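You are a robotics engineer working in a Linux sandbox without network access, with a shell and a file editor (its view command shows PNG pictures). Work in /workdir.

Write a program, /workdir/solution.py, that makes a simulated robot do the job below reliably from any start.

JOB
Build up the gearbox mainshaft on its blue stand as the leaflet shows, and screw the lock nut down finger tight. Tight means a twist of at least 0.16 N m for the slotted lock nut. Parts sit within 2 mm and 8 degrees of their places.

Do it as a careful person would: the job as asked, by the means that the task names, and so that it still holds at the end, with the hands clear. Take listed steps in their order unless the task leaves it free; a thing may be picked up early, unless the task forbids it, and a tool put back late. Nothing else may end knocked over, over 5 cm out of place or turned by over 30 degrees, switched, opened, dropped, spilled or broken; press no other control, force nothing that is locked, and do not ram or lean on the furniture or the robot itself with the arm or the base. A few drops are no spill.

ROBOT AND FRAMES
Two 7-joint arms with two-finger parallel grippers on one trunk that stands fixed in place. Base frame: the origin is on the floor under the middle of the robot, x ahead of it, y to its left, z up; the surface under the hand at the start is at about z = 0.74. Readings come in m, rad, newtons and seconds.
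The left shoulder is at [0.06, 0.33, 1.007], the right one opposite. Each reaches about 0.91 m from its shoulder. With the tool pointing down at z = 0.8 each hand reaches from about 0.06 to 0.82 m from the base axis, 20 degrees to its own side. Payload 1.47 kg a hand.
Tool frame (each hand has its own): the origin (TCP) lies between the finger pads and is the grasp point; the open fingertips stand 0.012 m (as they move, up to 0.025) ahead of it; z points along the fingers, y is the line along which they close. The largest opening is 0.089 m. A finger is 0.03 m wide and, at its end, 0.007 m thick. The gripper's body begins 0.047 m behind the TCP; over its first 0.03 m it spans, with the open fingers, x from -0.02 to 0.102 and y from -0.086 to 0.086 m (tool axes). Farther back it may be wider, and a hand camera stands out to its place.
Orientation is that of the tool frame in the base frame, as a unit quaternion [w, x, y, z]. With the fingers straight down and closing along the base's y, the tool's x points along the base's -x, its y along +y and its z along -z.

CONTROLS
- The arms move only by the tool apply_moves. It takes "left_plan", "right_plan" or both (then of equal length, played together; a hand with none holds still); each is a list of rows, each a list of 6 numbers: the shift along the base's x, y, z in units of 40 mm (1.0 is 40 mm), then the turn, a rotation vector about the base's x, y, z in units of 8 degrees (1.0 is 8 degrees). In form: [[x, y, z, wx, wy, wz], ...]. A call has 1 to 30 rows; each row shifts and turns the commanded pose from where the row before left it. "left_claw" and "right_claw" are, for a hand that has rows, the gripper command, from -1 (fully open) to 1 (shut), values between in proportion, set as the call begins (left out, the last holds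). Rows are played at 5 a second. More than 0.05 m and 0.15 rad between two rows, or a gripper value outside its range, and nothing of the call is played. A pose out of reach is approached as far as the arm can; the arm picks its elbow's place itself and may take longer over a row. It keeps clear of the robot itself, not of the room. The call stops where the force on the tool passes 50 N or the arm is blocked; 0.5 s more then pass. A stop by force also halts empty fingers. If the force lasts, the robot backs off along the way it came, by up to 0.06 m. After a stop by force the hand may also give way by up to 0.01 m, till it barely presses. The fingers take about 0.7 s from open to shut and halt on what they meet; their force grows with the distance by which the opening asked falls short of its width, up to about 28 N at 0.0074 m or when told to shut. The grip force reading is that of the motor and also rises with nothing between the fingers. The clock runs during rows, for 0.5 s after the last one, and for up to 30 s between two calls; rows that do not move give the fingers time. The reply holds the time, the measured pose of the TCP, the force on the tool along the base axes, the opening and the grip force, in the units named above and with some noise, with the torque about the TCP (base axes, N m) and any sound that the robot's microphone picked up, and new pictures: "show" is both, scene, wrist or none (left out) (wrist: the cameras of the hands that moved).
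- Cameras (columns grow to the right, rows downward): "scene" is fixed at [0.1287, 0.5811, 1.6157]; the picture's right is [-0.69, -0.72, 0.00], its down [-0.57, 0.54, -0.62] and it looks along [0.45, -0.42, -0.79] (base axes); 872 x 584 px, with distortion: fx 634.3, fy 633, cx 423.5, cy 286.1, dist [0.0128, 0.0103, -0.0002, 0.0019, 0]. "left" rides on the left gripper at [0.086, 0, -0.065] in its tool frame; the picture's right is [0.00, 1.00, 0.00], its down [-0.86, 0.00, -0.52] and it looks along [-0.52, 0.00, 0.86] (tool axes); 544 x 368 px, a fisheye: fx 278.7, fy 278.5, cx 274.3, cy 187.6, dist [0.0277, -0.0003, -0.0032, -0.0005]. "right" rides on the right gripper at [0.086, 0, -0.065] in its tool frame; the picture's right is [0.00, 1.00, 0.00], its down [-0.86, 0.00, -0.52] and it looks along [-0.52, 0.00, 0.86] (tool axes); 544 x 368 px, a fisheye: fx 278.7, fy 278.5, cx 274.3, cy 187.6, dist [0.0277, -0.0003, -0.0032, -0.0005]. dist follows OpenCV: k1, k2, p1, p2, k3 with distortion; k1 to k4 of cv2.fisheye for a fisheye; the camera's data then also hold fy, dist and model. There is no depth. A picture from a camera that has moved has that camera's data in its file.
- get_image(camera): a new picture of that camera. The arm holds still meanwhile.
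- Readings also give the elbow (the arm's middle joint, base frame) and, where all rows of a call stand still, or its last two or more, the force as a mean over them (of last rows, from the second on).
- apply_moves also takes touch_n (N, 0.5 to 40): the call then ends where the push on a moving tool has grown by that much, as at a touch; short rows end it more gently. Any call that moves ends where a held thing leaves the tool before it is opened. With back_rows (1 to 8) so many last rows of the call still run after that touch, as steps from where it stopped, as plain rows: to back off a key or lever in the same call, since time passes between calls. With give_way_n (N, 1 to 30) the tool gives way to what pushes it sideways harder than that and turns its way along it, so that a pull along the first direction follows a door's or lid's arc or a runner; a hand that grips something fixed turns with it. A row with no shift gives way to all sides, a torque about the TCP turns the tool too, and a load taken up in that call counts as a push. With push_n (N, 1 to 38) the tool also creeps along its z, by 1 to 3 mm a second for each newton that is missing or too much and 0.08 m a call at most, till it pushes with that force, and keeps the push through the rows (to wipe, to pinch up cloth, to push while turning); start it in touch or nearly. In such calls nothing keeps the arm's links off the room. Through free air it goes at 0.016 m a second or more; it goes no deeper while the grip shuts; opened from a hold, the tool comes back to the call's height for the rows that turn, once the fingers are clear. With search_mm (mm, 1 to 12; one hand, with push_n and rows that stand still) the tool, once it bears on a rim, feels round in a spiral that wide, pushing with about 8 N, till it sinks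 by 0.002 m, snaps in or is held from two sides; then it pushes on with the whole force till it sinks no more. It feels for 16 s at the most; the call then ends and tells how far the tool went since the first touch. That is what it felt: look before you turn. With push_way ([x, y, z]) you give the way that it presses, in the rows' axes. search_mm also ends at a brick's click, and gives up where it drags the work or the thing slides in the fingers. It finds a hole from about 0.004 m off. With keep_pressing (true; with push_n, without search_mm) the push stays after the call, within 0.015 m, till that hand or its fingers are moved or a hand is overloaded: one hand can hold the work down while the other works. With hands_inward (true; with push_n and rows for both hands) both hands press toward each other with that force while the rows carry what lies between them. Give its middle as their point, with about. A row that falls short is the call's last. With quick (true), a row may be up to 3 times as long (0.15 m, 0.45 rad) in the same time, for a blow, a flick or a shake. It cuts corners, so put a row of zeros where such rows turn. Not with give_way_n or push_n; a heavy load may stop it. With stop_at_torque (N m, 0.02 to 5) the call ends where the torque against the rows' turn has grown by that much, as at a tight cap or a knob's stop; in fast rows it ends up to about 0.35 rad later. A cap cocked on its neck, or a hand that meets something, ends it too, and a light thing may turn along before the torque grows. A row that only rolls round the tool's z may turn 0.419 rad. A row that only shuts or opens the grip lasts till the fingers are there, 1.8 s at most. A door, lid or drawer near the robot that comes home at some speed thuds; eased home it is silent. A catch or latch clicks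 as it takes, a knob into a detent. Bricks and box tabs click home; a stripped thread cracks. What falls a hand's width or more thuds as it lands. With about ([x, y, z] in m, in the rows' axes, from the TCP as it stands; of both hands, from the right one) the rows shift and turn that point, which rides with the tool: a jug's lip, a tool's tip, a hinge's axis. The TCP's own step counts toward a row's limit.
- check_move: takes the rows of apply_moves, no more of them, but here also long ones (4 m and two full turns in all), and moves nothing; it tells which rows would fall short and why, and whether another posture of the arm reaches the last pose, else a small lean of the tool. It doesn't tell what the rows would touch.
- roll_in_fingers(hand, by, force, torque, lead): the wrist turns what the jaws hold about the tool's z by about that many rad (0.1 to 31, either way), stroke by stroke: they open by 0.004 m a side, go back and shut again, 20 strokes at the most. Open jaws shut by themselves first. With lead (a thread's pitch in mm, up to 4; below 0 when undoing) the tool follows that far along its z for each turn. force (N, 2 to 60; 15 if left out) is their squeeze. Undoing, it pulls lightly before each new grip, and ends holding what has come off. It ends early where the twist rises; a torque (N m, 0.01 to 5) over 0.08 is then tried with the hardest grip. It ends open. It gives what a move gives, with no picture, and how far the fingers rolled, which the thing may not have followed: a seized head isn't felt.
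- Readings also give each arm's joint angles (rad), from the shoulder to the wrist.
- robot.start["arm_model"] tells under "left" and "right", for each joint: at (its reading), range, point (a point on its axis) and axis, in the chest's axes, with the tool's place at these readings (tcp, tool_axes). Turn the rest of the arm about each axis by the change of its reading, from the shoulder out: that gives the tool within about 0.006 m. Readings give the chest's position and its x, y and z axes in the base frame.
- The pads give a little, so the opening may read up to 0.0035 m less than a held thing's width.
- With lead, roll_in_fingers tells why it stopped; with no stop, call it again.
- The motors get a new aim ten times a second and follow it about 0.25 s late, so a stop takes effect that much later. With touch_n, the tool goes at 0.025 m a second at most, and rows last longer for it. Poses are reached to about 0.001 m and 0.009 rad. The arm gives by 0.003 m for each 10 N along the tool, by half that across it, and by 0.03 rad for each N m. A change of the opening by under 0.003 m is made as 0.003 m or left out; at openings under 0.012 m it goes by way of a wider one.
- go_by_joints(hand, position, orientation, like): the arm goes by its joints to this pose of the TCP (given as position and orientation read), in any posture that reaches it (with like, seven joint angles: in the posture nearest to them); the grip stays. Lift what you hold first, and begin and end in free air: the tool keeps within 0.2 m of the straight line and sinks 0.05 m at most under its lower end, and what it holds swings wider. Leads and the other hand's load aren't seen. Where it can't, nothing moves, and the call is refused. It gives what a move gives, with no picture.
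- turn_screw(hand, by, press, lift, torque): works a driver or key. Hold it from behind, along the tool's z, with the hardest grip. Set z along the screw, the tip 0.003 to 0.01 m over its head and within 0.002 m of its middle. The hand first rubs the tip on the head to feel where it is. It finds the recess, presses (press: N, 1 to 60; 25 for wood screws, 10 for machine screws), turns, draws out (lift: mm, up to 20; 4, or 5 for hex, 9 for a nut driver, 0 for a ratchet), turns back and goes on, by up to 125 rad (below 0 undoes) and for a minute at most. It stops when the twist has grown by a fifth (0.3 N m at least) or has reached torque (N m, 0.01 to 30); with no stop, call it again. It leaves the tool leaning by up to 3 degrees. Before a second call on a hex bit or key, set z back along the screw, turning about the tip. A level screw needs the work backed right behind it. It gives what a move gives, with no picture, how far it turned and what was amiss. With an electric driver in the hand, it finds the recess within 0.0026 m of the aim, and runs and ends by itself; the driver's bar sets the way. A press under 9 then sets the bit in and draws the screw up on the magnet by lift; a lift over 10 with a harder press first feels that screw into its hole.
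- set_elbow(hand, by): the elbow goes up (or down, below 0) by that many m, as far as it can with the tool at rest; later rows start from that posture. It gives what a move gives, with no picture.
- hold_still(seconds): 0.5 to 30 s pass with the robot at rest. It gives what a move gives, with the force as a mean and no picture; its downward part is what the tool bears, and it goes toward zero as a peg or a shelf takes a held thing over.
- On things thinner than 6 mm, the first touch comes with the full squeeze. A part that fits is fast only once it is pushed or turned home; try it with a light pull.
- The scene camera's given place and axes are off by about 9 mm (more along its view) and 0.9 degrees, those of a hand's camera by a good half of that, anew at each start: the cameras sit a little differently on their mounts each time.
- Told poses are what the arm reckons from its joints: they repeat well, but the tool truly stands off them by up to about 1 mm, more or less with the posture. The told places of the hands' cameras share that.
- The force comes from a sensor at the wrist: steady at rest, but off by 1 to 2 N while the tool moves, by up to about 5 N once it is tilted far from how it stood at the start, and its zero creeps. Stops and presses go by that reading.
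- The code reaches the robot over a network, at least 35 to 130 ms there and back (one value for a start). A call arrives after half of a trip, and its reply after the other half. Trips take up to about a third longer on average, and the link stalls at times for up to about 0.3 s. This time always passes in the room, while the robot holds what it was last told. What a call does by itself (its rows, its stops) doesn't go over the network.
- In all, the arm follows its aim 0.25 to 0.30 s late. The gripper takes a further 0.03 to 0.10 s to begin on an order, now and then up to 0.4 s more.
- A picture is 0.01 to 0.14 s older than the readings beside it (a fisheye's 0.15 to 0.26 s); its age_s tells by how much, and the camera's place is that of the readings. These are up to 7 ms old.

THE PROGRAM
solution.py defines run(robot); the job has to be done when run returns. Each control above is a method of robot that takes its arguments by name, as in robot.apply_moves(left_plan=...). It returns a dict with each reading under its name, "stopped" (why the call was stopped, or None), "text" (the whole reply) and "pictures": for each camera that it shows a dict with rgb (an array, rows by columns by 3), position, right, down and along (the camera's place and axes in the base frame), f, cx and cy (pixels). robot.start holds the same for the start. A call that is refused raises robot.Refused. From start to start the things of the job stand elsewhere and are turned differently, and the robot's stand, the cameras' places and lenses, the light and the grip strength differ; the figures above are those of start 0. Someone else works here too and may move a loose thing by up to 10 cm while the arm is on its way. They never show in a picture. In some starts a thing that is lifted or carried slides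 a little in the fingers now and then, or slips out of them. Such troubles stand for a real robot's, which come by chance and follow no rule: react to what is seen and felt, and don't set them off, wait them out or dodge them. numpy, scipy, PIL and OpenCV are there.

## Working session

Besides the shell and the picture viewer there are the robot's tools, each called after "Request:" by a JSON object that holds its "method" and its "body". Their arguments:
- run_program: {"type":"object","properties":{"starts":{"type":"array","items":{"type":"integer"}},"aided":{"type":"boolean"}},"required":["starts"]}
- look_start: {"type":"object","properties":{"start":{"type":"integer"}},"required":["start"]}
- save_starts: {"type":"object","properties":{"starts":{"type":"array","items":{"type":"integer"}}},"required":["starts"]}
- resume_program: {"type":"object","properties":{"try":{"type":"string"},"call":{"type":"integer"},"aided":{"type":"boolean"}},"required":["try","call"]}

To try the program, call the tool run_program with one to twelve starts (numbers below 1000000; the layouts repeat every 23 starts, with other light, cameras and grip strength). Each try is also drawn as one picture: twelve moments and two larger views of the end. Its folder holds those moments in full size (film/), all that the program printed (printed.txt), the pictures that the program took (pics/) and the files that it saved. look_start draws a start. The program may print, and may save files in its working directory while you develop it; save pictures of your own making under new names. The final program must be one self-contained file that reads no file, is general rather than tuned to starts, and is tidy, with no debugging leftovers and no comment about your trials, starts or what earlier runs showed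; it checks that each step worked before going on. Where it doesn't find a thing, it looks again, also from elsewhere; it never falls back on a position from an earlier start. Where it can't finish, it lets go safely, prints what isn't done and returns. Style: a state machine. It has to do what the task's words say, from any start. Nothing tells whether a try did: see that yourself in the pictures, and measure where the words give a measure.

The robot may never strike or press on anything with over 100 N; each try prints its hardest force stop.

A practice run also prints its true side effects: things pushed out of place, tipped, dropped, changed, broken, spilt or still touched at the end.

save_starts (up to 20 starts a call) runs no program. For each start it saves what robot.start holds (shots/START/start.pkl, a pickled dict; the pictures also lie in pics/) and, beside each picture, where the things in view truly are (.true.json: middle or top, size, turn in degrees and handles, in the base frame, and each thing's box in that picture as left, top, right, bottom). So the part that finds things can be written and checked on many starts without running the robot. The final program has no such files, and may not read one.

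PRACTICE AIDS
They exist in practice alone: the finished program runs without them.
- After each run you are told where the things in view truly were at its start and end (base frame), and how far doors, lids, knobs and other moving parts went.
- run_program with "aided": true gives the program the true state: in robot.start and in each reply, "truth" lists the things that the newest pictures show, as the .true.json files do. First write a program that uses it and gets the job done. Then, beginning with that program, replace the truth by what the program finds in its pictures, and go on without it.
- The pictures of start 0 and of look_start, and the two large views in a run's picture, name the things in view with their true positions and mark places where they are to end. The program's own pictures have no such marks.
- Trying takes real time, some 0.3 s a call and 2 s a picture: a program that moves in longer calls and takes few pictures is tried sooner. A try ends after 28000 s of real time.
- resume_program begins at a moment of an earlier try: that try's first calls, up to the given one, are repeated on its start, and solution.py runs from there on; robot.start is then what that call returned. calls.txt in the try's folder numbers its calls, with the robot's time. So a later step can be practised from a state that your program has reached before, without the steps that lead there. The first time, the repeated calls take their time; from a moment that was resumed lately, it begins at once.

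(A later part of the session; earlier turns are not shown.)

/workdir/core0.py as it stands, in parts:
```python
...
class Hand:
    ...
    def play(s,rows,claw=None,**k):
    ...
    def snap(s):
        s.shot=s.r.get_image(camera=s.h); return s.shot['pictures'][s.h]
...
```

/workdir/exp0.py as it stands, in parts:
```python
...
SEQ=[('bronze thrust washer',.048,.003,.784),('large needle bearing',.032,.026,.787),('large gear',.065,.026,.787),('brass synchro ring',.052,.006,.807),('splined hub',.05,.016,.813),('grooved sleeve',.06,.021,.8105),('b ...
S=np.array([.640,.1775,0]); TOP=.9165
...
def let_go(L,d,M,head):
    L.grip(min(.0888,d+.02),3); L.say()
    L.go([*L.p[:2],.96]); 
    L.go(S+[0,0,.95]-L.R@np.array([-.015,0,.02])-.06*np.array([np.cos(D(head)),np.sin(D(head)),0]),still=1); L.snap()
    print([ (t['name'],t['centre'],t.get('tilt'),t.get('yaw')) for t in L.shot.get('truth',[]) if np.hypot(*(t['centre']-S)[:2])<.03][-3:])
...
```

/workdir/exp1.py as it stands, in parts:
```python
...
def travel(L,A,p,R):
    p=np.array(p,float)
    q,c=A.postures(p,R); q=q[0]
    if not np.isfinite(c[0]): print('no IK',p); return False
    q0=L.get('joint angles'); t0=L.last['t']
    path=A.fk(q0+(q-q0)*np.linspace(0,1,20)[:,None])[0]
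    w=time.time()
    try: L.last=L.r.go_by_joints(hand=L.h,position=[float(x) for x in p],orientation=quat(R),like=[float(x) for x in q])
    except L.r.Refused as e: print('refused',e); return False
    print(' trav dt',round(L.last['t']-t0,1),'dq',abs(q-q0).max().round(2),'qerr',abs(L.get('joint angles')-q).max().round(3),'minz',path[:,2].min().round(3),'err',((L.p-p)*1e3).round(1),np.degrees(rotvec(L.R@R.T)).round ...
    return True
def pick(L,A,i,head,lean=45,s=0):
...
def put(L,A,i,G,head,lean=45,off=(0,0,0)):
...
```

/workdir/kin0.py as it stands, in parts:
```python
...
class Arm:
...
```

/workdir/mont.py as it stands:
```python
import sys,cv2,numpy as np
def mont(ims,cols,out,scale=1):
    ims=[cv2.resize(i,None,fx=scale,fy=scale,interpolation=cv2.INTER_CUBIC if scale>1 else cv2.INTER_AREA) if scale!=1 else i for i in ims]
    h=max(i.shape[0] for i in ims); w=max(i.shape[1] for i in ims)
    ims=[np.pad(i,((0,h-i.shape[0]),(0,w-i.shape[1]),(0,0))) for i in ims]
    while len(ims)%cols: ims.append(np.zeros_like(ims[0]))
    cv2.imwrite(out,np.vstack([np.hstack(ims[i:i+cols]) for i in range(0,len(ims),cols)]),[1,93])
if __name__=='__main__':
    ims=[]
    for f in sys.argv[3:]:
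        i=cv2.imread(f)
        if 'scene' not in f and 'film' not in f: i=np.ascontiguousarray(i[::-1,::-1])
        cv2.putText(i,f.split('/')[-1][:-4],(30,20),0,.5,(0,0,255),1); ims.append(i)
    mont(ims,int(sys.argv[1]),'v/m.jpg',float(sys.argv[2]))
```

```bash
cd /workdir; cat runs/014_start0/printed.txt | grep -v trav| head -68| cut -c1-220; tail -1 runs/014_start0/calls.txt;  python3 mont.py 3 1 $(ls runs/014_start0/pics/*left.png | tail -12)
```

```text
== ball bearing
no IK [0.7319 0.1371 1.    ]
  ! stopped in row 10 (left hand): the force on the tool passed its limit at 54 []
  ! stopped in row 3 (left hand): the force on the tool passed its limit at 72  []
l 346.6 [0.6947 0.1843 0.8955] err [-37.2  47.2 125. ] [ -0.3   0.4 -34.9] F [-1.3 -0.2  2.7] T [ 0.04  0.12 -0.01] w 0.0559 
l 348.3 [0.6948 0.1842 0.8958]  F [-0.9  0.   2.6] T [ 0.05  0.12 -0.01] w 0.0 
  ! stopped in row 3 (left hand): the force on the tool passed its limit at 59  []
  ! None ['row 4 (row 4: the arm is stretched; short by 0.005 m and 0.017 rad)']
no IK [0.6963 0.1768 1.136 ]
l 357.5 [0.6966 0.1769 1.0769] err [0.3 0.1 0.4] [-0.  -0.  -0.1] F [ 0.2 -0.8  0.1] T [ 0.16  0.   -0.05] w 0.0 
l 359.8 [0.6964 0.1768 1.0404] err [ 0.1 -0.  -0.6] [ 0.  -0.   0.4] F [ 0.  -1.2  0.1] T [ 0.2  -0.03 -0.03] w 0.0 
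   foot [0.64   0.1772 0.8852] seat 0.886
l 362.6 [0.6962 0.1768 1.0412]  F [ 0.1 -0.9  0.1] T [ 0.17 -0.01 -0.05] w 0.06 
[('small needle bearing', [0.64, 0.177, 0.841], 0, 157.0), ('medium gear', [0.639, 0.177, 0.841], 0, 45.0), ('black spacer', [0.64, 0.177, 0.86], 0, -25.0)]
== steel washer
l 370.9 [ 0.4335 -0.0719  0.7797] err [-0.5 -0.6  0.8] [ 0.2 -0.1 -0.1] F [ 0.1 -1.1  0.2] T [ 0.2  -0.02 -0.02] w 0.048 
l 372.4 [ 0.4333 -0.0718  0.7798]  F [ 0.  -0.9  0.4] T [ 0.18 -0.02 -0.02] w 0.0316 
l 380.3 [0.6403 0.1852 0.9427] err [-0.1  1.4  0.4] [-0.   0.1 -0. ] F [ 0.1 -0.7 -0.1] T [ 0.13 -0.01 -0.04] w 0.0316 
l 381.9 [0.6414 0.1835 0.9188] err [ 1.  -0.3  0. ] [ 0.   0.1 -0.1] F [ 1.2 -1.1  1.7] T [ 0.11 -0.07 -0.01] w 0.0316 
   foot [0.6409 0.1772 0.897 ] seat 0.898
l 384.6 [0.6402 0.1836 0.918 ]  F [ 0.2 -0.8  0. ] T [ 0.14  0.   -0.05] w 0.0516 
[('medium gear', [0.639, 0.177, 0.841], 0, 45.0), ('black spacer', [0.64, 0.177, 0.86], 0, -25.0), ('steel washer', [0.64, 0.178, 0.898], 2, -98.0)]
l 398.8 [0.7137 0.2573 0.7833] err [ 1.7 -2.7 15.8] [-2.6  1.  -0.9] F [-5.6  1.2 21.6] T [-1.23  1.33 -0.41] w 0.0475 
l 400.4 [0.7136 0.2571 0.7829]  F [-5.1 -0.1 20.5] T [-1.05  1.23 -0.32] w 0.0 
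G [-0.0017  0.0045  0.0428]
l 407.0 [0.6439 0.1745 0.9634] err [-0.3 -0.5  0.1] [0.1 0.1 0.2] F [ 0.2  0.1 -0.4] T [ 0.    0.01 -0.01] w 0.0 
l 408.6 [0.6443 0.1755 0.9418] err [0.1 0.5 0. ] [0.2 0.1 0.2] F [ 0.3 -0.1 -0.1] T [ 0.04  0.03 -0.01] w 0.0 
   foot [0.6402 0.178  0.8996] seat 0.9
319 409.9 s get_image
```

View /workdir/v/m.jpg

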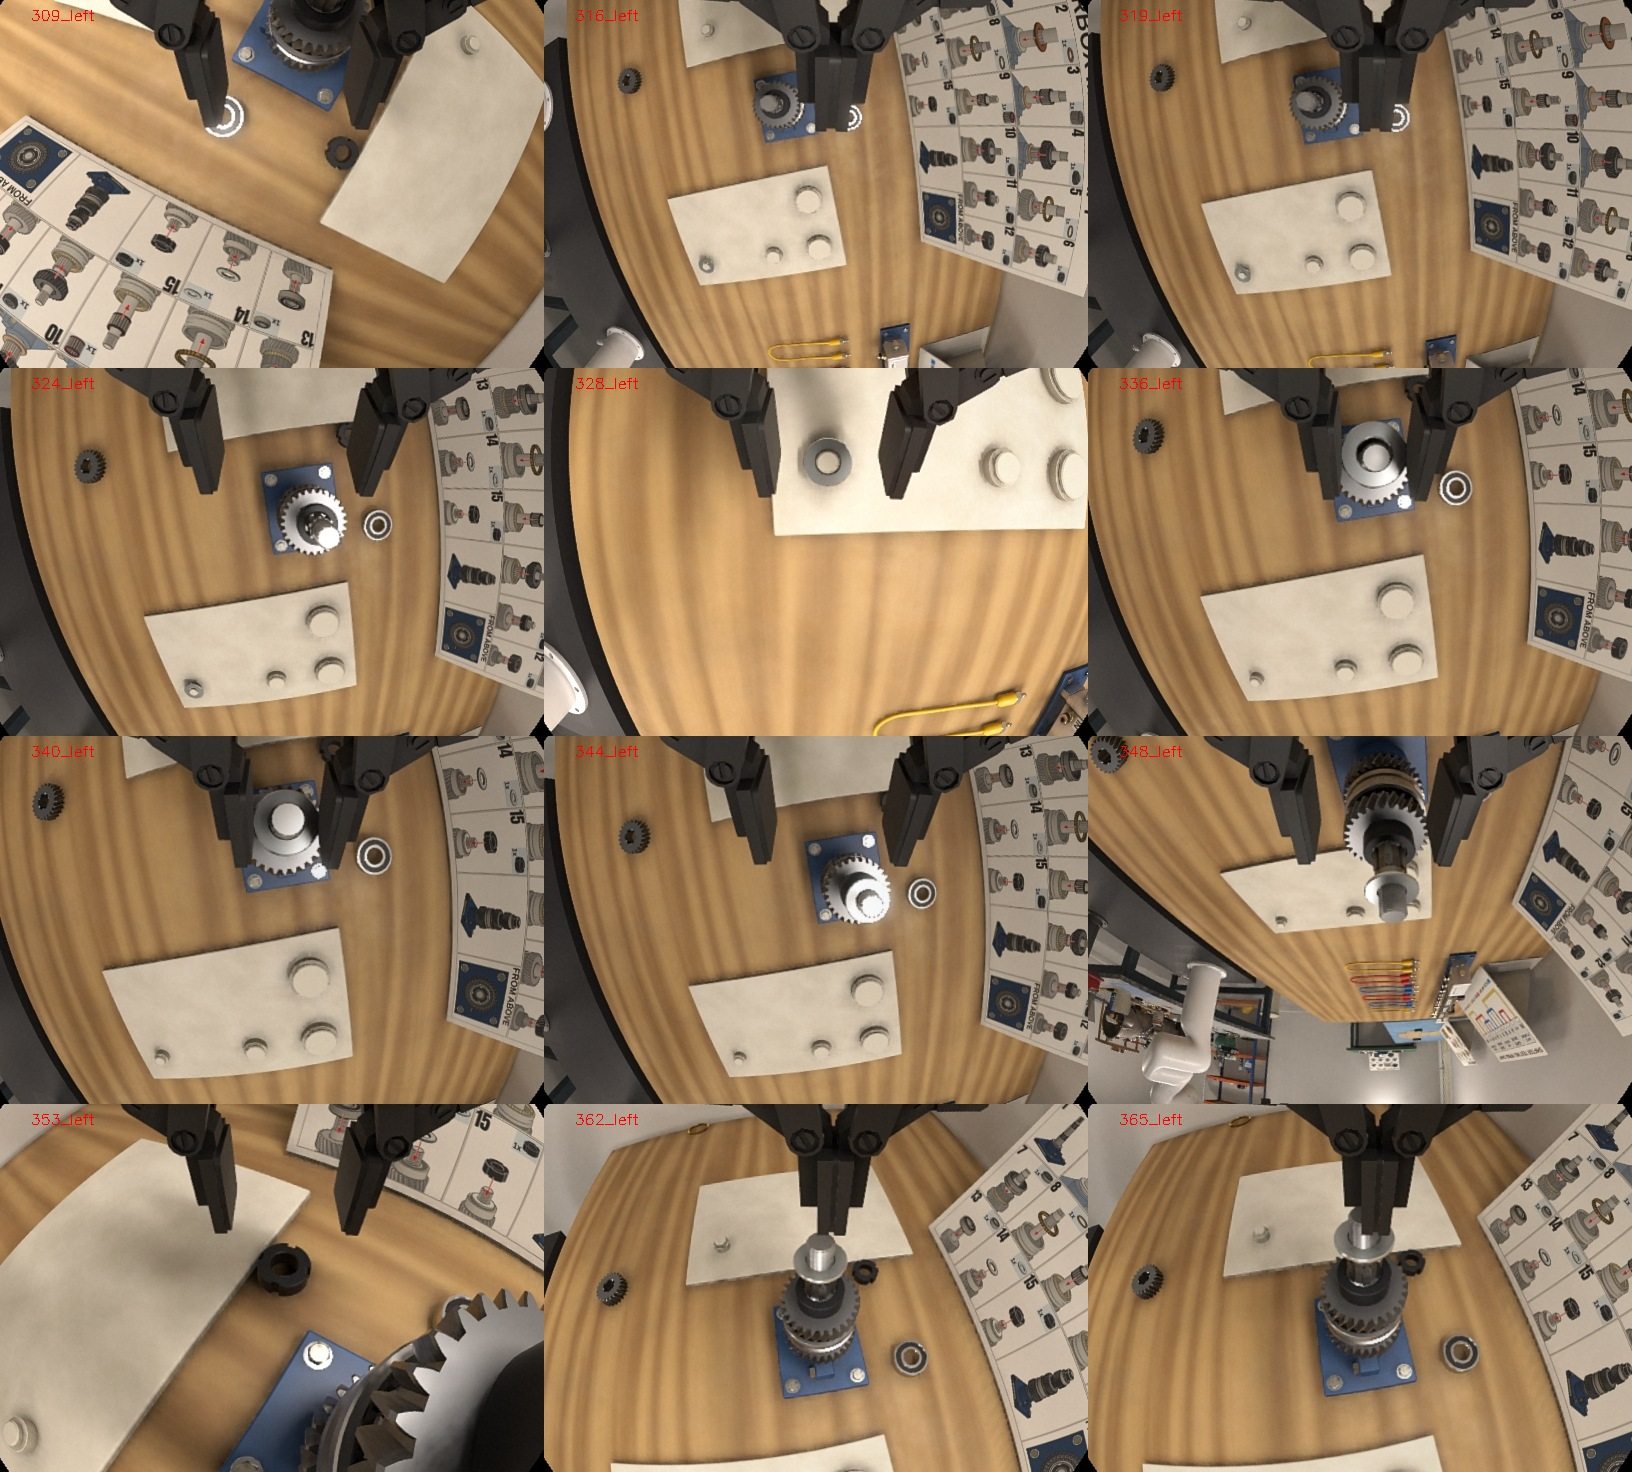

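```bash
cd /workdir; ls runs/014_start0/pics/*.png | xargs -n1 basename | tr '\n' ' '; ls runs/014_start0 runs/014_start0/film; diff <(head -263 runs/014_start0/calls.txt) runs/013_start0/calls.txt | head -20
```

```text
305_left.png 309_left.png 316_left.png 319_left.png 324_left.png 328_left.png 336_left.png 340_left.png 344_left.png 348_left.png 353_left.png 362_left.png 365_left.png runs/014_start0:
calls.txt
film
film.png
pics
printed.txt
solution.py

runs/014_start0/film:
00_182s.png
01_192s.png
02_214s.png
03_225s.png
04_249s.png
05_264s.png
06_293s.png
07_309s.png
08_343s.png
09_363s.png
10_403s.png
11_410s.png
160,161c160,161
< 160 212.0 s apply_moves
< 161 213.6 s apply_moves
---
> 160 212.1 s apply_moves
> 161 213.5 s apply_moves
163c163
< 163 216.1 s apply_moves
---
> 163 216.0 s apply_moves
166c166
< 166 220.4 s apply_moves
---
> 166 220.3 s apply_moves
168,263c168,263
< 168 224.8 s apply_moves
< 169 226.0 s apply_moves
< 170 226.1 s get_image
< 171 227.8 s apply_moves
< 172 228.8 s apply_moves
```

View /workdir/runs/014_start0/film.png

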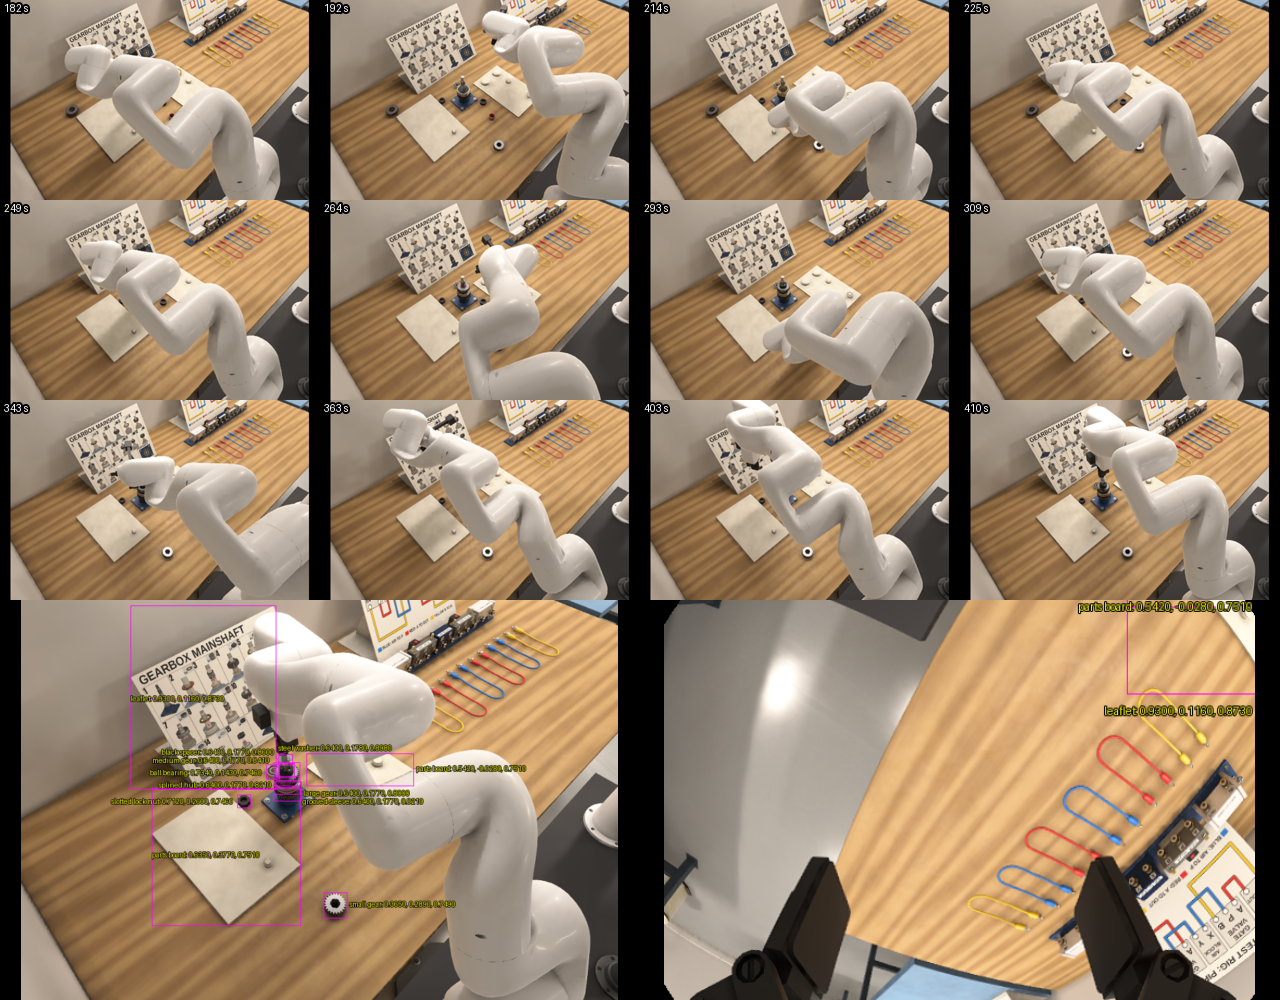

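```bash
cd /workdir
cat > solution.py <<'E'
import sys
sys.path.insert(0,'/workdir')
from exp1 import *
def run(robot):
    L=Hand(robot,'left'); A=Arm(robot.start,'left')
    Rr=Hand(robot,'right'); Rr.go([.25,-.5,1.12],aim(D(120),0)); L.last=Rr.last
    for i,head in ((11,-100),(12,-90)):
        print('==',SEQ[i][0])
        G=pick(L,A,i,head); put(L,A,i,G,-100)
        let_go(L,SEQ[i][1],L.R,-70)
    i=13
    G=pick(L,A,i,-60,lean=0); print('G',G)
    M=aim(D(-100),0); at=lambda z:S+[0,0,z]-M@G
    travel(L,A,at(.96),M); L.go(at(TOP+.004),M,step=.02,still=1); L.snap()
    L.go(at(.9),M,step=.003,touch_n=4); print('   foot',(L.p+L.R@G).round(4)); L.snap()
E
```

```text
(no output)
```

Request:
{"method": "run_program", "body": {"starts": [0], "aided": true}}

```text
start 0: the program ran to its end; ended at 63 s after 51 calls; force stops 3, the hardest at 77 N; side effects: ms nut is still touched; picture: runs/015_start0/film.png
truly, at the start (base frame, m): bronze thrust washer middle [0.569, -0.072, 0.759], turned -88.0 degrees; large needle bearing middle [0.499, -0.073, 0.761], turned 48.0 degrees; large gear middle [0.42, 0.412, 0.753], turned 16.0 degrees; brass synchro ring middle [0.649, 0.021, 0.761], turned -88.0 degrees; splined hub middle [0.68, 0.441, 0.756], turned 151.0 degrees; grooved sleeve middle [0.558, 0.226, 0.75], turned 153.0 degrees; brass synchro ring middle [0.652, -0.069, 0.761], turned -88.0 degrees; small needle bearing middle [0.474, 0.151, 0.752], turned 167.0 degrees; medium gear middle [0.822, 0.471, 0.752], turned 168.0 degrees; black spacer middle [0.565, 0.118, 0.747], turned 68.0 degrees; small gear middle [0.354, 0.231, 0.749], turned 14.0 degrees; ball bearing middle [0.734, 0.143, 0.746], turned -108.0 degrees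; steel washer middle [0.434, -0.078, 0.759], turned -88.0 degrees; slotted lock nut middle [0.712, 0.26, 0.746], turned 101.0 degrees
truly, at the end (base frame, m): bronze thrust washer middle [0.569, -0.072, 0.759], turned -88.0 degrees; large needle bearing middle [0.499, -0.073, 0.761], turned 48.0 degrees; large gear middle [0.42, 0.412, 0.753], turned 16.0 degrees; brass synchro ring middle [0.649, 0.021, 0.761], turned -88.0 degrees; splined hub middle [0.679, 0.439, 0.756], turned 151.0 degrees; grooved sleeve middle [0.558, 0.226, 0.75], turned 153.0 degrees; brass synchro ring middle [0.652, -0.069, 0.761], turned -88.0 degrees; small needle bearing middle [0.474, 0.151, 0.752], turned 167.0 degrees; medium gear middle [0.822, 0.471, 0.752], turned 168.0 degrees; black spacer middle [0.565, 0.118, 0.747], turned 68.0 degrees; small gear middle [0.354, 0.231, 0.749], turned 14.0 degrees; ball bearing middle [0.734, 0.143, 0.746], turned -108.0 degrees; steel washer middle [0.64, 0.177, 0.898], turned -97.0 degrees; slotted lock nut middle [0.641, 0.176, 0.921], turned 65.0 degrees; parts board middle [0.633, 0.376, 0.751], turned -91.0 degrees; parts board middle [0.542, -0.028, 0.751], turned -88.0 degrees
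== ball bearing
no IK [0.7351 0.1492 1.    ]
  ! stopped in row 10 (left hand): the force on the tool passed its limit at 53 []
  ! stopped in row 3 (left hand): the force on the tool passed its limit at 77  []
l 8.1 [0.6151 0.1394 0.8844] err [-120.    -9.8  113.9] [ 13.9  -6.7 -23.3] F [-5.7 -0.3  4.8] T [ 0.19 -0.31  0.22] w 0.0559 
l 9.6 [0.6142 0.1396 0.8845]  F [ 0.  -0.7  0.3] T [ 0.08 -0.02 -0.01] w 0.0 
  ! stopped in row 3 (left hand): the force on the tool passed its limit at 61  []
  ! None ['row 4 (row 4: the arm is stretched; short by 0.01 m and 0.017 rad)']
 trav dt 2.3 dq 1.18 qerr 0.014 minz 0.992 err [-0.5  0.   0. ] [-0.1 -0.   0.2] None
l 16.9 [0.5415 0.1652 1.0786] err [ 0.6  0.9 -0.8] [-0.1 -0.  -0.3] F [-0.3 -0.6  0.4] T [ 0.15 -0.05  0.02] w 0.0 
l 18.9 [0.5408 0.164  1.0436] err [-0.1 -0.3 -0.3] [ 0.   0.1 -0.2] F [ 0.  -1.   0.4] T [ 0.2  -0.02 -0.02] w 0.0 
   foot [0.6399 0.1773 0.8854] seat 0.886
l 22.0 [0.5407 0.1641 1.0442]  F [-0.1 -1.1  0.3] T [ 0.2  -0.03 -0.01] w 0.06 
[]
== steel washer
 trav dt 1.8 dq 0.8 qerr 0.117 minz 1.0 err [-0.1 -0.4  0. ] [-0.  -0.2  0.1] None
l 30.3 [ 0.4342 -0.0714  0.7787] err [ 0.2 -0.1 -0.2] [ 0.1  0.1 -0.1] F [ 0.  -1.1  0.3] T [ 0.2  -0.02  0.01] w 0.048 
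l 31.7 [ 0.4342 -0.0713  0.7789]  F [-0.1 -1.1  0.1] T [ 0.18 -0.02  0.01] w 0.0316 
 trav dt 2.4 dq 0.79 qerr 0.023 minz 0.999 err [-0.  -1.6 -0.3] [-0.1 -0.1 -0. ] None
l 40.3 [0.6412 0.1843 0.9417] err [-0.1  0.2  0.3] [-0.1 -0.1  0.1] F [ 0.1 -0.8  0.3] T [ 0.18  0.   -0.03] w 0.0316 
l 41.9 [0.6416 0.1838 0.9181] err [ 0.3 -0.3  0.2] [0.2 0.3 0. ] F [ 0.2 -1.1  1. ] T [ 0.15 -0.03  0.  ] w 0.0316 
   foot [0.6402 0.1773 0.8972] seat 0.898
l 44.7 [0.6415 0.1841 0.9178]  F [-0.1 -0.9  0.3] T [ 0.17 -0.03  0.  ] w 0.0516 
[('steel washer', [0.64, 0.177, 0.898], 1, -97.0)]
 trav dt 2.0 dq 1.08 qerr 0.012 minz 0.985 err [0.5 0.2 0. ] [ 0.1  0.1 -0. ] None
l 53.0 [0.7133 0.2603 0.7705] err [1.3 0.3 3. ] [ 0.3 -0.4  0.1] F [-0.4  0.6  4.8] T [ 0.16 -0.1   0.05] w 0.048 
l 54.5 [0.7149 0.2599 0.7731]  F [-0.2  0.5  7. ] T [ 0.14 -0.12  0.02] w 0.0307 
G [-0.0017  0.0026  0.0331]
 trav dt 1.6 dq 0.56 qerr 0.024 minz 0.993 err [-0.1 -0.6 -0.5] [ 0.1 -0.2 -0.1] None
  ! stopped in row 4 (left hand): the force on the tool changed by as much as w []
   foot [0.6391 0.1789 0.9145]
```

```bash
cd /workdir; tail -1 runs/015_start0/calls.txt;  python3 mont.py 3 1 $(ls runs/015_start0/pics/*left.png | tail -9)
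```

```text
51 62.9 s get_image
```

View /workdir/v/m.jpg

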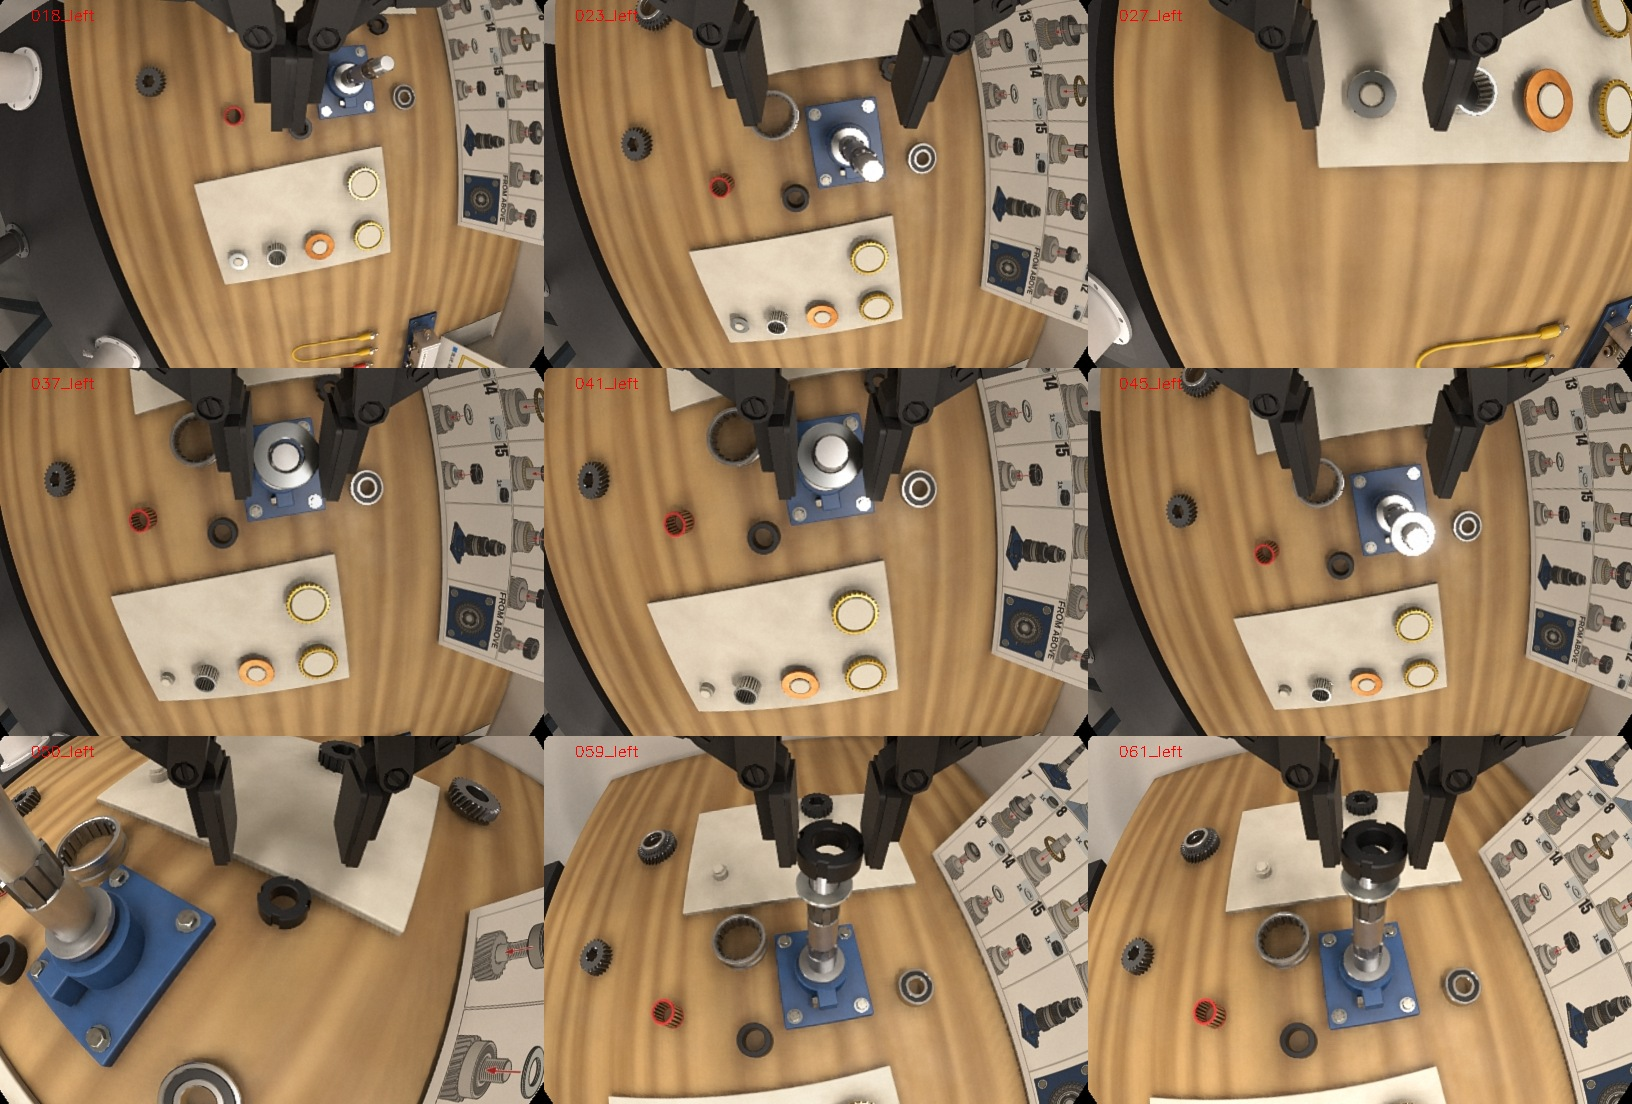

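```bash
cd /workdir; sed -i "s/print('no IK',p); return False/raise RuntimeError('no IK')/" exp1.py
cat > solution.py <<'E'
import sys
sys.path.insert(0,'/workdir')
from exp1 import *
def nut(L):
    L.snap(); print('   ',[(t['centre'],t['yaw'],t['tilt']) for t in L.shot['truth'] if 'nut' in t['name']])
def run(robot):
    L=Hand(robot,'left'); A=Arm(robot.start,'left')
    L.play([[0]*6]); M=aim(D(-100),0); nut(L); L.say()
    L.go([*S[:2],L.p[2]+.002],M); L.say(); nut(L)
    L.play([[0]*6]*5,push_n=4); L.say(); nut(L)
    for k in range(4):
        L.last=robot.roll_in_fingers(hand='left',by=6.28 if k==0 else 31,force=15,torque=.25,lead=1.5)
        L.say(); print({k:v for k,v in L.last.items() if not k.startswith(('left_','right_','chest','text','truth'))}); nut(L)
E
```

```text
(no output)
```

Request:
{"method": "resume_program", "body": {"try": "015_start0", "call": 51, "aided": true}}

```text
start 0: the program ran to its end; ended at 260 s after 14 calls; force stops 3, the hardest at 77 N; side effects: none; picture: runs/016_start0/film.png
truly, at the start (base frame, m): bronze thrust washer middle [0.569, -0.072, 0.759], turned -88.0 degrees; large needle bearing middle [0.499, -0.073, 0.761], turned 48.0 degrees; large gear middle [0.42, 0.412, 0.753], turned 16.0 degrees; brass synchro ring middle [0.649, 0.021, 0.761], turned -88.0 degrees; splined hub middle [0.68, 0.441, 0.756], turned 151.0 degrees; grooved sleeve middle [0.558, 0.226, 0.75], turned 153.0 degrees; brass synchro ring middle [0.652, -0.069, 0.761], turned -88.0 degrees; small needle bearing middle [0.474, 0.151, 0.752], turned 167.0 degrees; medium gear middle [0.822, 0.471, 0.752], turned 168.0 degrees; black spacer middle [0.565, 0.118, 0.747], turned 68.0 degrees; small gear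 middle [0.354, 0.231, 0.749], turned 14.0 degrees; ball bearing middle [0.734, 0.143, 0.746], turned -108.0 degrees; steel washer middle [0.434, -0.078, 0.759], turned -88.0 degrees; slotted lock nut middle [0.712, 0.26, 0.746], turned 101.0 degrees
truly, at the end (base frame, m): bronze thrust washer middle [0.569, -0.072, 0.759], turned -88.0 degrees; large needle bearing middle [0.499, -0.073, 0.761], turned 48.0 degrees; large gear middle [0.42, 0.412, 0.753], turned 16.0 degrees; brass synchro ring middle [0.649, 0.021, 0.761], turned -88.0 degrees; splined hub middle [0.679, 0.439, 0.756], turned 151.0 degrees; grooved sleeve middle [0.558, 0.226, 0.75], turned 153.0 degrees; brass synchro ring middle [0.652, -0.069, 0.761], turned -88.0 degrees; small needle bearing middle [0.474, 0.151, 0.752], turned 167.0 degrees; medium gear middle [0.822, 0.471, 0.752], turned 168.0 degrees; black spacer middle [0.565, 0.118, 0.747], turned 68.0 degrees; small gear middle [0.354, 0.231, 0.749], turned 14.0 degrees; ball bearing middle [0.734, 0.143, 0.746], turned -108.0 degrees; steel washer middle [0.64, 0.177, 0.898], turned -97.0 degrees; slotted lock nut middle [0.64, 0.177, 0.905], turned -20.0 degrees; parts board middle [0.633, 0.376, 0.751], turned -91.0 degrees; parts board middle [0.542, -0.028, 0.751], turned -88.0 degrees
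    [([0.641, 0.176, 0.921], 65.0, 1)]
l 63.9 [0.6419 0.1765 0.9482]  F [-2.2  1.6  1.1] T [0.08 0.08 0.01] w 0.0307 
l 64.7 [0.6403 0.1767 0.9496]  F [-0.1 -0.4 -0.5] T [ 0.07 -0.01  0.01] w 0.0307 
    [([0.64, 0.176, 0.923], 65.0, 1)]
l 66.3 [0.6402 0.1779 0.9435]  F [-2.1  1.6  0.8] T [0.05 0.06 0.  ] w 0.0307 
    [([0.64, 0.177, 0.916], 65.0, 0)]
l 93.7 [0.6403 0.178  0.9417]  F [0.1 0.  0.2] T [0.01 0.01 0.  ] w 0.0473 
{'stopped': None, 't': 93.7, 'stops so far': '3, the hardest at 77 N', 'fingers rolled': 6.283, 'strokes': 3, 'pictures': {}}
    [([0.64, 0.177, 0.915], 65.0, 0)]
l 155.3 [0.6396 0.1774 0.9379]  F [ 0.  -0.4 -0.1] T [0.08 0.01 0.  ] w 0.0473 
{'stopped': None, 't': 155.3, 'stops so far': '3, the hardest at 77 N', 'fingers rolled': 17.104, 'strokes': 6, 'pictures': {}}
    [([0.64, 0.177, 0.911], 165.0, 0)]
l 215.5 [0.6402 0.177  0.9346]  F [ 0.  -0.4  0. ] T [0.08 0.   0.01] w 0.0473 
{'stopped': None, 't': 215.5, 'stops so far': '3, the hardest at 77 N', 'fingers rolled': 15.708, 'strokes': 6, 'pictures': {}}
    [([0.64, 0.177, 0.907], -15.0, 0)]
l 260.0 [0.6408 0.1767 0.9348]  F [ 0.  -0.1  0. ] T [0.04 0.   0.01] w 0.0468 
{'stopped': 'the twist at the wrist rose to the torque asked for', 't': 260.0, 'stops so far': '3, the hardest at 77 N', 'fingers rolled': 6.336, 'strokes': 5, 'pictures': {}}
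    [([0.64, 0.177, 0.905], -20.0, 0)]
```

```bash
cd /workdir; cat runs/016_start0/printed.txt | cut -c1-600; python3 mont.py 3 1 $(ls runs/016_start0/pics/*left.png | tail -6)
```

```text
    [([0.641, 0.176, 0.921], 65.0, 1)]
l 63.9 [0.6419 0.1765 0.9482]  F [-2.2  1.6  1.1] T [0.08 0.08 0.01] w 0.0307 
l 64.7 [0.6403 0.1767 0.9496]  F [-0.1 -0.4 -0.5] T [ 0.07 -0.01  0.01] w 0.0307 
    [([0.64, 0.176, 0.923], 65.0, 1)]
l 66.3 [0.6402 0.1779 0.9435]  F [-2.1  1.6  0.8] T [0.05 0.06 0.  ] w 0.0307 
    [([0.64, 0.177, 0.916], 65.0, 0)]
l 93.7 [0.6403 0.178  0.9417]  F [0.1 0.  0.2] T [0.01 0.01 0.  ] w 0.0473 
{'stopped': None, 't': 93.7, 'stops so far': '3, the hardest at 77 N', 'fingers rolled': 6.283, 'strokes': 3, 'pictures': {}}
    [([0.64, 0.177, 0.915], 65.0, 0)]
l 155.3 [0.6396 0.1774 0.9379]  F [ 0.  -0.4 -0.1] T [0.08 0.01 0.  ] w 0.0473 
{'stopped': None, 't': 155.3, 'stops so far': '3, the hardest at 77 N', 'fingers rolled': 17.104, 'strokes': 6, 'pictures': {}}
    [([0.64, 0.177, 0.911], 165.0, 0)]
l 215.5 [0.6402 0.177  0.9346]  F [ 0.  -0.4  0. ] T [0.08 0.   0.01] w 0.0473 
{'stopped': None, 't': 215.5, 'stops so far': '3, the hardest at 77 N', 'fingers rolled': 15.708, 'strokes': 6, 'pictures': {}}
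    [([0.64, 0.177, 0.907], -15.0, 0)]
l 260.0 [0.6408 0.1767 0.9348]  F [ 0.  -0.1  0. ] T [0.04 0.   0.01] w 0.0468 
{'stopped': 'the twist at the wrist rose to the torque asked for', 't': 260.0, 'stops so far': '3, the hardest at 77 N', 'fingers rolled': 6.336, 'strokes': 5, 'pictures': {}}
    [([0.64, 0.177, 0.905], -20.0, 0)]
```

View /workdir/v/m.jpg

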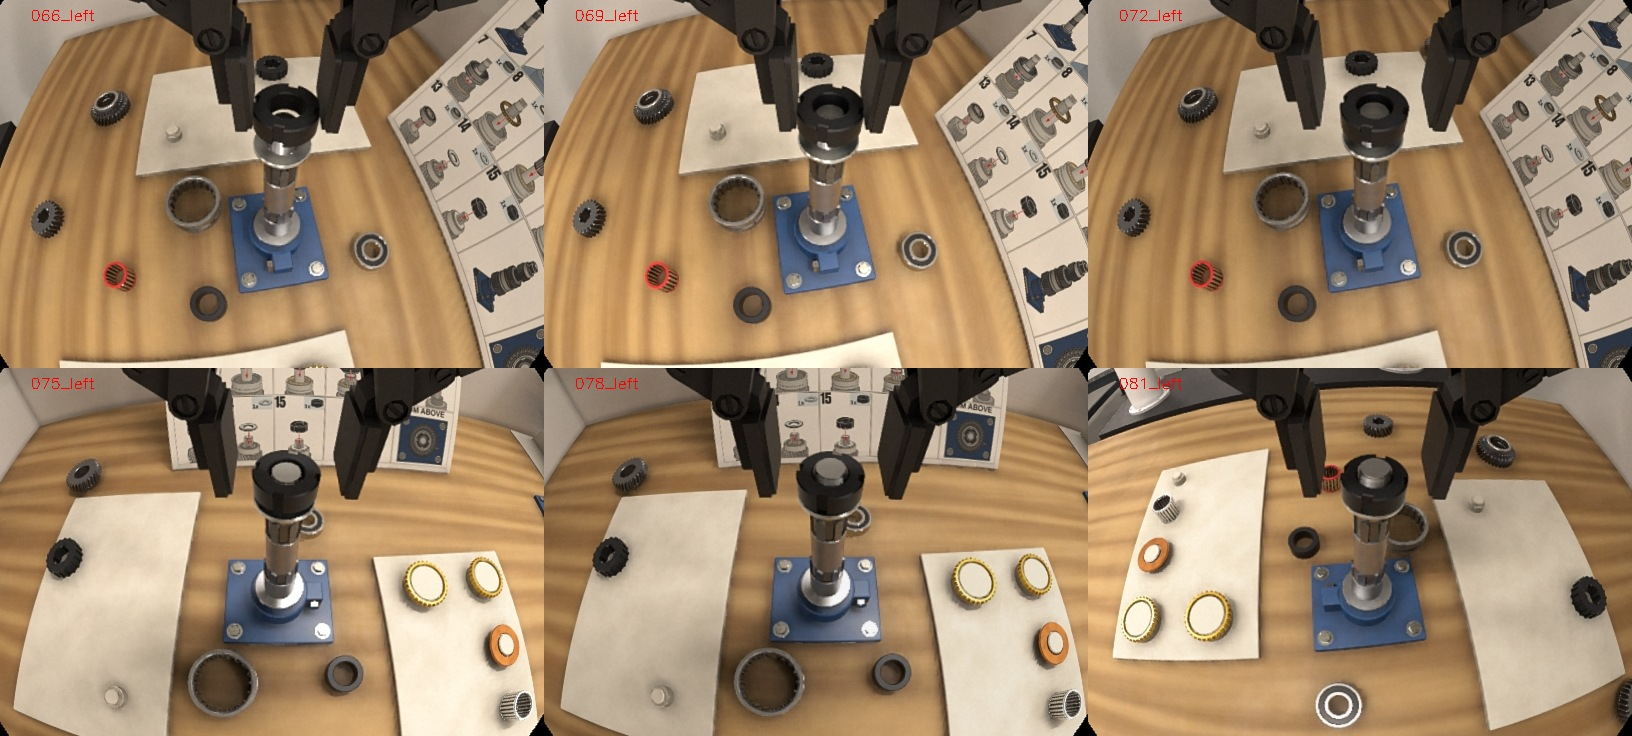

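```bash
cd /workdir; cat lay.py | head -40; python3 -c "
import pickle,numpy as np
np.set_printoptions(precision=3,suppress=True,linewidth=150)
st=pickle.load(open('shots/0/start.pkl','rb'))
for s in ('left','right'):
    m=st['arm_model'][s]
    for k,v in m.items(): print(s,k,np.array(v).tolist())
for s in range(0,23,3):
    st=pickle.load(open(f'shots/{s}/start.pkl','rb')); print(st['left_position'],st['right_position'],st['chest position'])
"; ls v | head -50
```

```text
import pickle, json, numpy as np, cv2
ims=[]
for s in range(23):
    st=pickle.load(open(f'shots/{s}/start.pkl','rb'))
    im=st['pictures']['scene']['rgb'] if 'pictures' in st else st['scene']['rgb']
    im=cv2.cvtColor(im,cv2.COLOR_RGB2BGR).copy()
    cv2.putText(im,str(s),(10,40),0,1.3,(0,0,255),3)
    ims.append(im)
    print(s,im.shape,st['left_position'],st['right_position'],st['chest position'],st['pictures']['scene']['position'])
for k in range(0,23,6):
    b=ims[k:k+6]
    while len(b)<6: b.append(np.zeros_like(ims[0]))
    cv2.imwrite(f'v/lay{k//6}.jpg',np.vstack([np.hstack(b[i:i+2]) for i in (0,2,4)]),[1,92])
left at [1.00636, -0.33091, -0.33039, 1.73294, -0.10629, 1.72124, -2.46406]
left range [[-3.05433, 3.05433], [-2.02458, 2.05949], [-3.05433, 3.05433], [-0.05236, 3.15905], [-3.05433, 3.05433], [-1.65806, 3.10669], [-3.05433, 3.05433]]
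left point [[0.06, 0.33, 0.0], [0.06, 0.33, 0.0], [0.0091, 0.4104, 0.2771], [0.0486, 0.3799, 0.2932], [0.3087, 0.1816, 0.421], [0.3087, 0.1816, 0.421], [0.368, 0.1339, 0.324]]
left axis [[0.0, 0.0, -1.0], [0.8449, 0.5349, 0.0], [0.1738, -0.2745, -0.9458], [0.635, 0.7652, -0.1054], [-0.7709, 0.619, -0.1506], [0.6262, 0.7797, -0.0006], [-0.0001, 0.0009, 1.0]]
left slides [False, False, False, False, False, False, False]
left tcp [0.368, 0.1338, 0.1742]
left tool_axes [[-1.0, -0.0009, -0.0001], [-0.0009, 1.0, -0.0009], [0.0001, -0.0009, -1.0]]
right at [1.07722, -0.47787, -0.39706, 1.96594, -0.17907, 1.61949, -2.43107]
right range [[-3.05433, 3.05433], [-2.02458, 2.05949], [-3.05433, 3.05433], [-0.05236, 3.15905], [-3.05433, 3.05433], [-1.65806, 3.10669], [-3.05433, 3.05433]]
right point [[0.06, -0.33, 0.0], [0.06, -0.33, 0.0], [-0.0038, -0.4487, 0.2602], [0.0344, -0.4204, 0.2824], [0.2996, -0.2099, 0.3756], [0.2996, -0.2099, 0.3756], [0.3572, -0.1602, 0.2786]]
right axis [[0.0, 0.0, 1.0], [-0.8806, 0.4738, 0.0], [-0.2179, -0.405, 0.888], [-0.6495, 0.7393, 0.1778], [0.7562, 0.6524, 0.0495], [-0.6532, 0.7572, -0.0001], [0.0007, 0.0005, -1.0]]
right slides [False, False, False, False, False, False, False]
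right tcp [0.3573, -0.1601, 0.1288]
right tool_axes [[-1.0, -0.0012, -0.0007], [-0.0012, 1.0, 0.0005], [0.0007, 0.0005, -1.0]]
[0.3679, 0.1338, 1.1811] [0.3574, -0.1601, 1.1359] [-0.0001, 0.0001, 1.007]
[0.3584, 0.1571, 1.1108] [0.3558, -0.1634, 1.1901] [-0.0, -0.0001, 1.0069]
[0.3805, 0.0912, 1.1878] [0.3564, -0.1621, 1.2043] [-0.0002, -0.0002, 1.0071]
[0.3745, 0.1132, 1.1858] [0.3489, -0.1768, 1.1732] [-0.0, 0.0, 1.007]
[0.3412, 0.1932, 1.1958] [0.3767, -0.1075, 1.1941] [-0.0, 0.0001, 1.0069]
[0.3601, 0.1542, 1.1772] [0.3551, -0.1658, 1.1009] [0.0001, -0.0, 1.007]
[0.3526, 0.1708, 1.1161] [0.378, -0.1024, 1.1185] [0.0002, -0.0, 1.007]
[0.3865, 0.0615, 1.2036] [0.3297, -0.2106, 1.1761] [-0.0001, 0.0001, 1.0069]
lay0.jpg
lay1.jpg
lay2.jpg
lay3.jpg
m.jpg
m2.jpg
```

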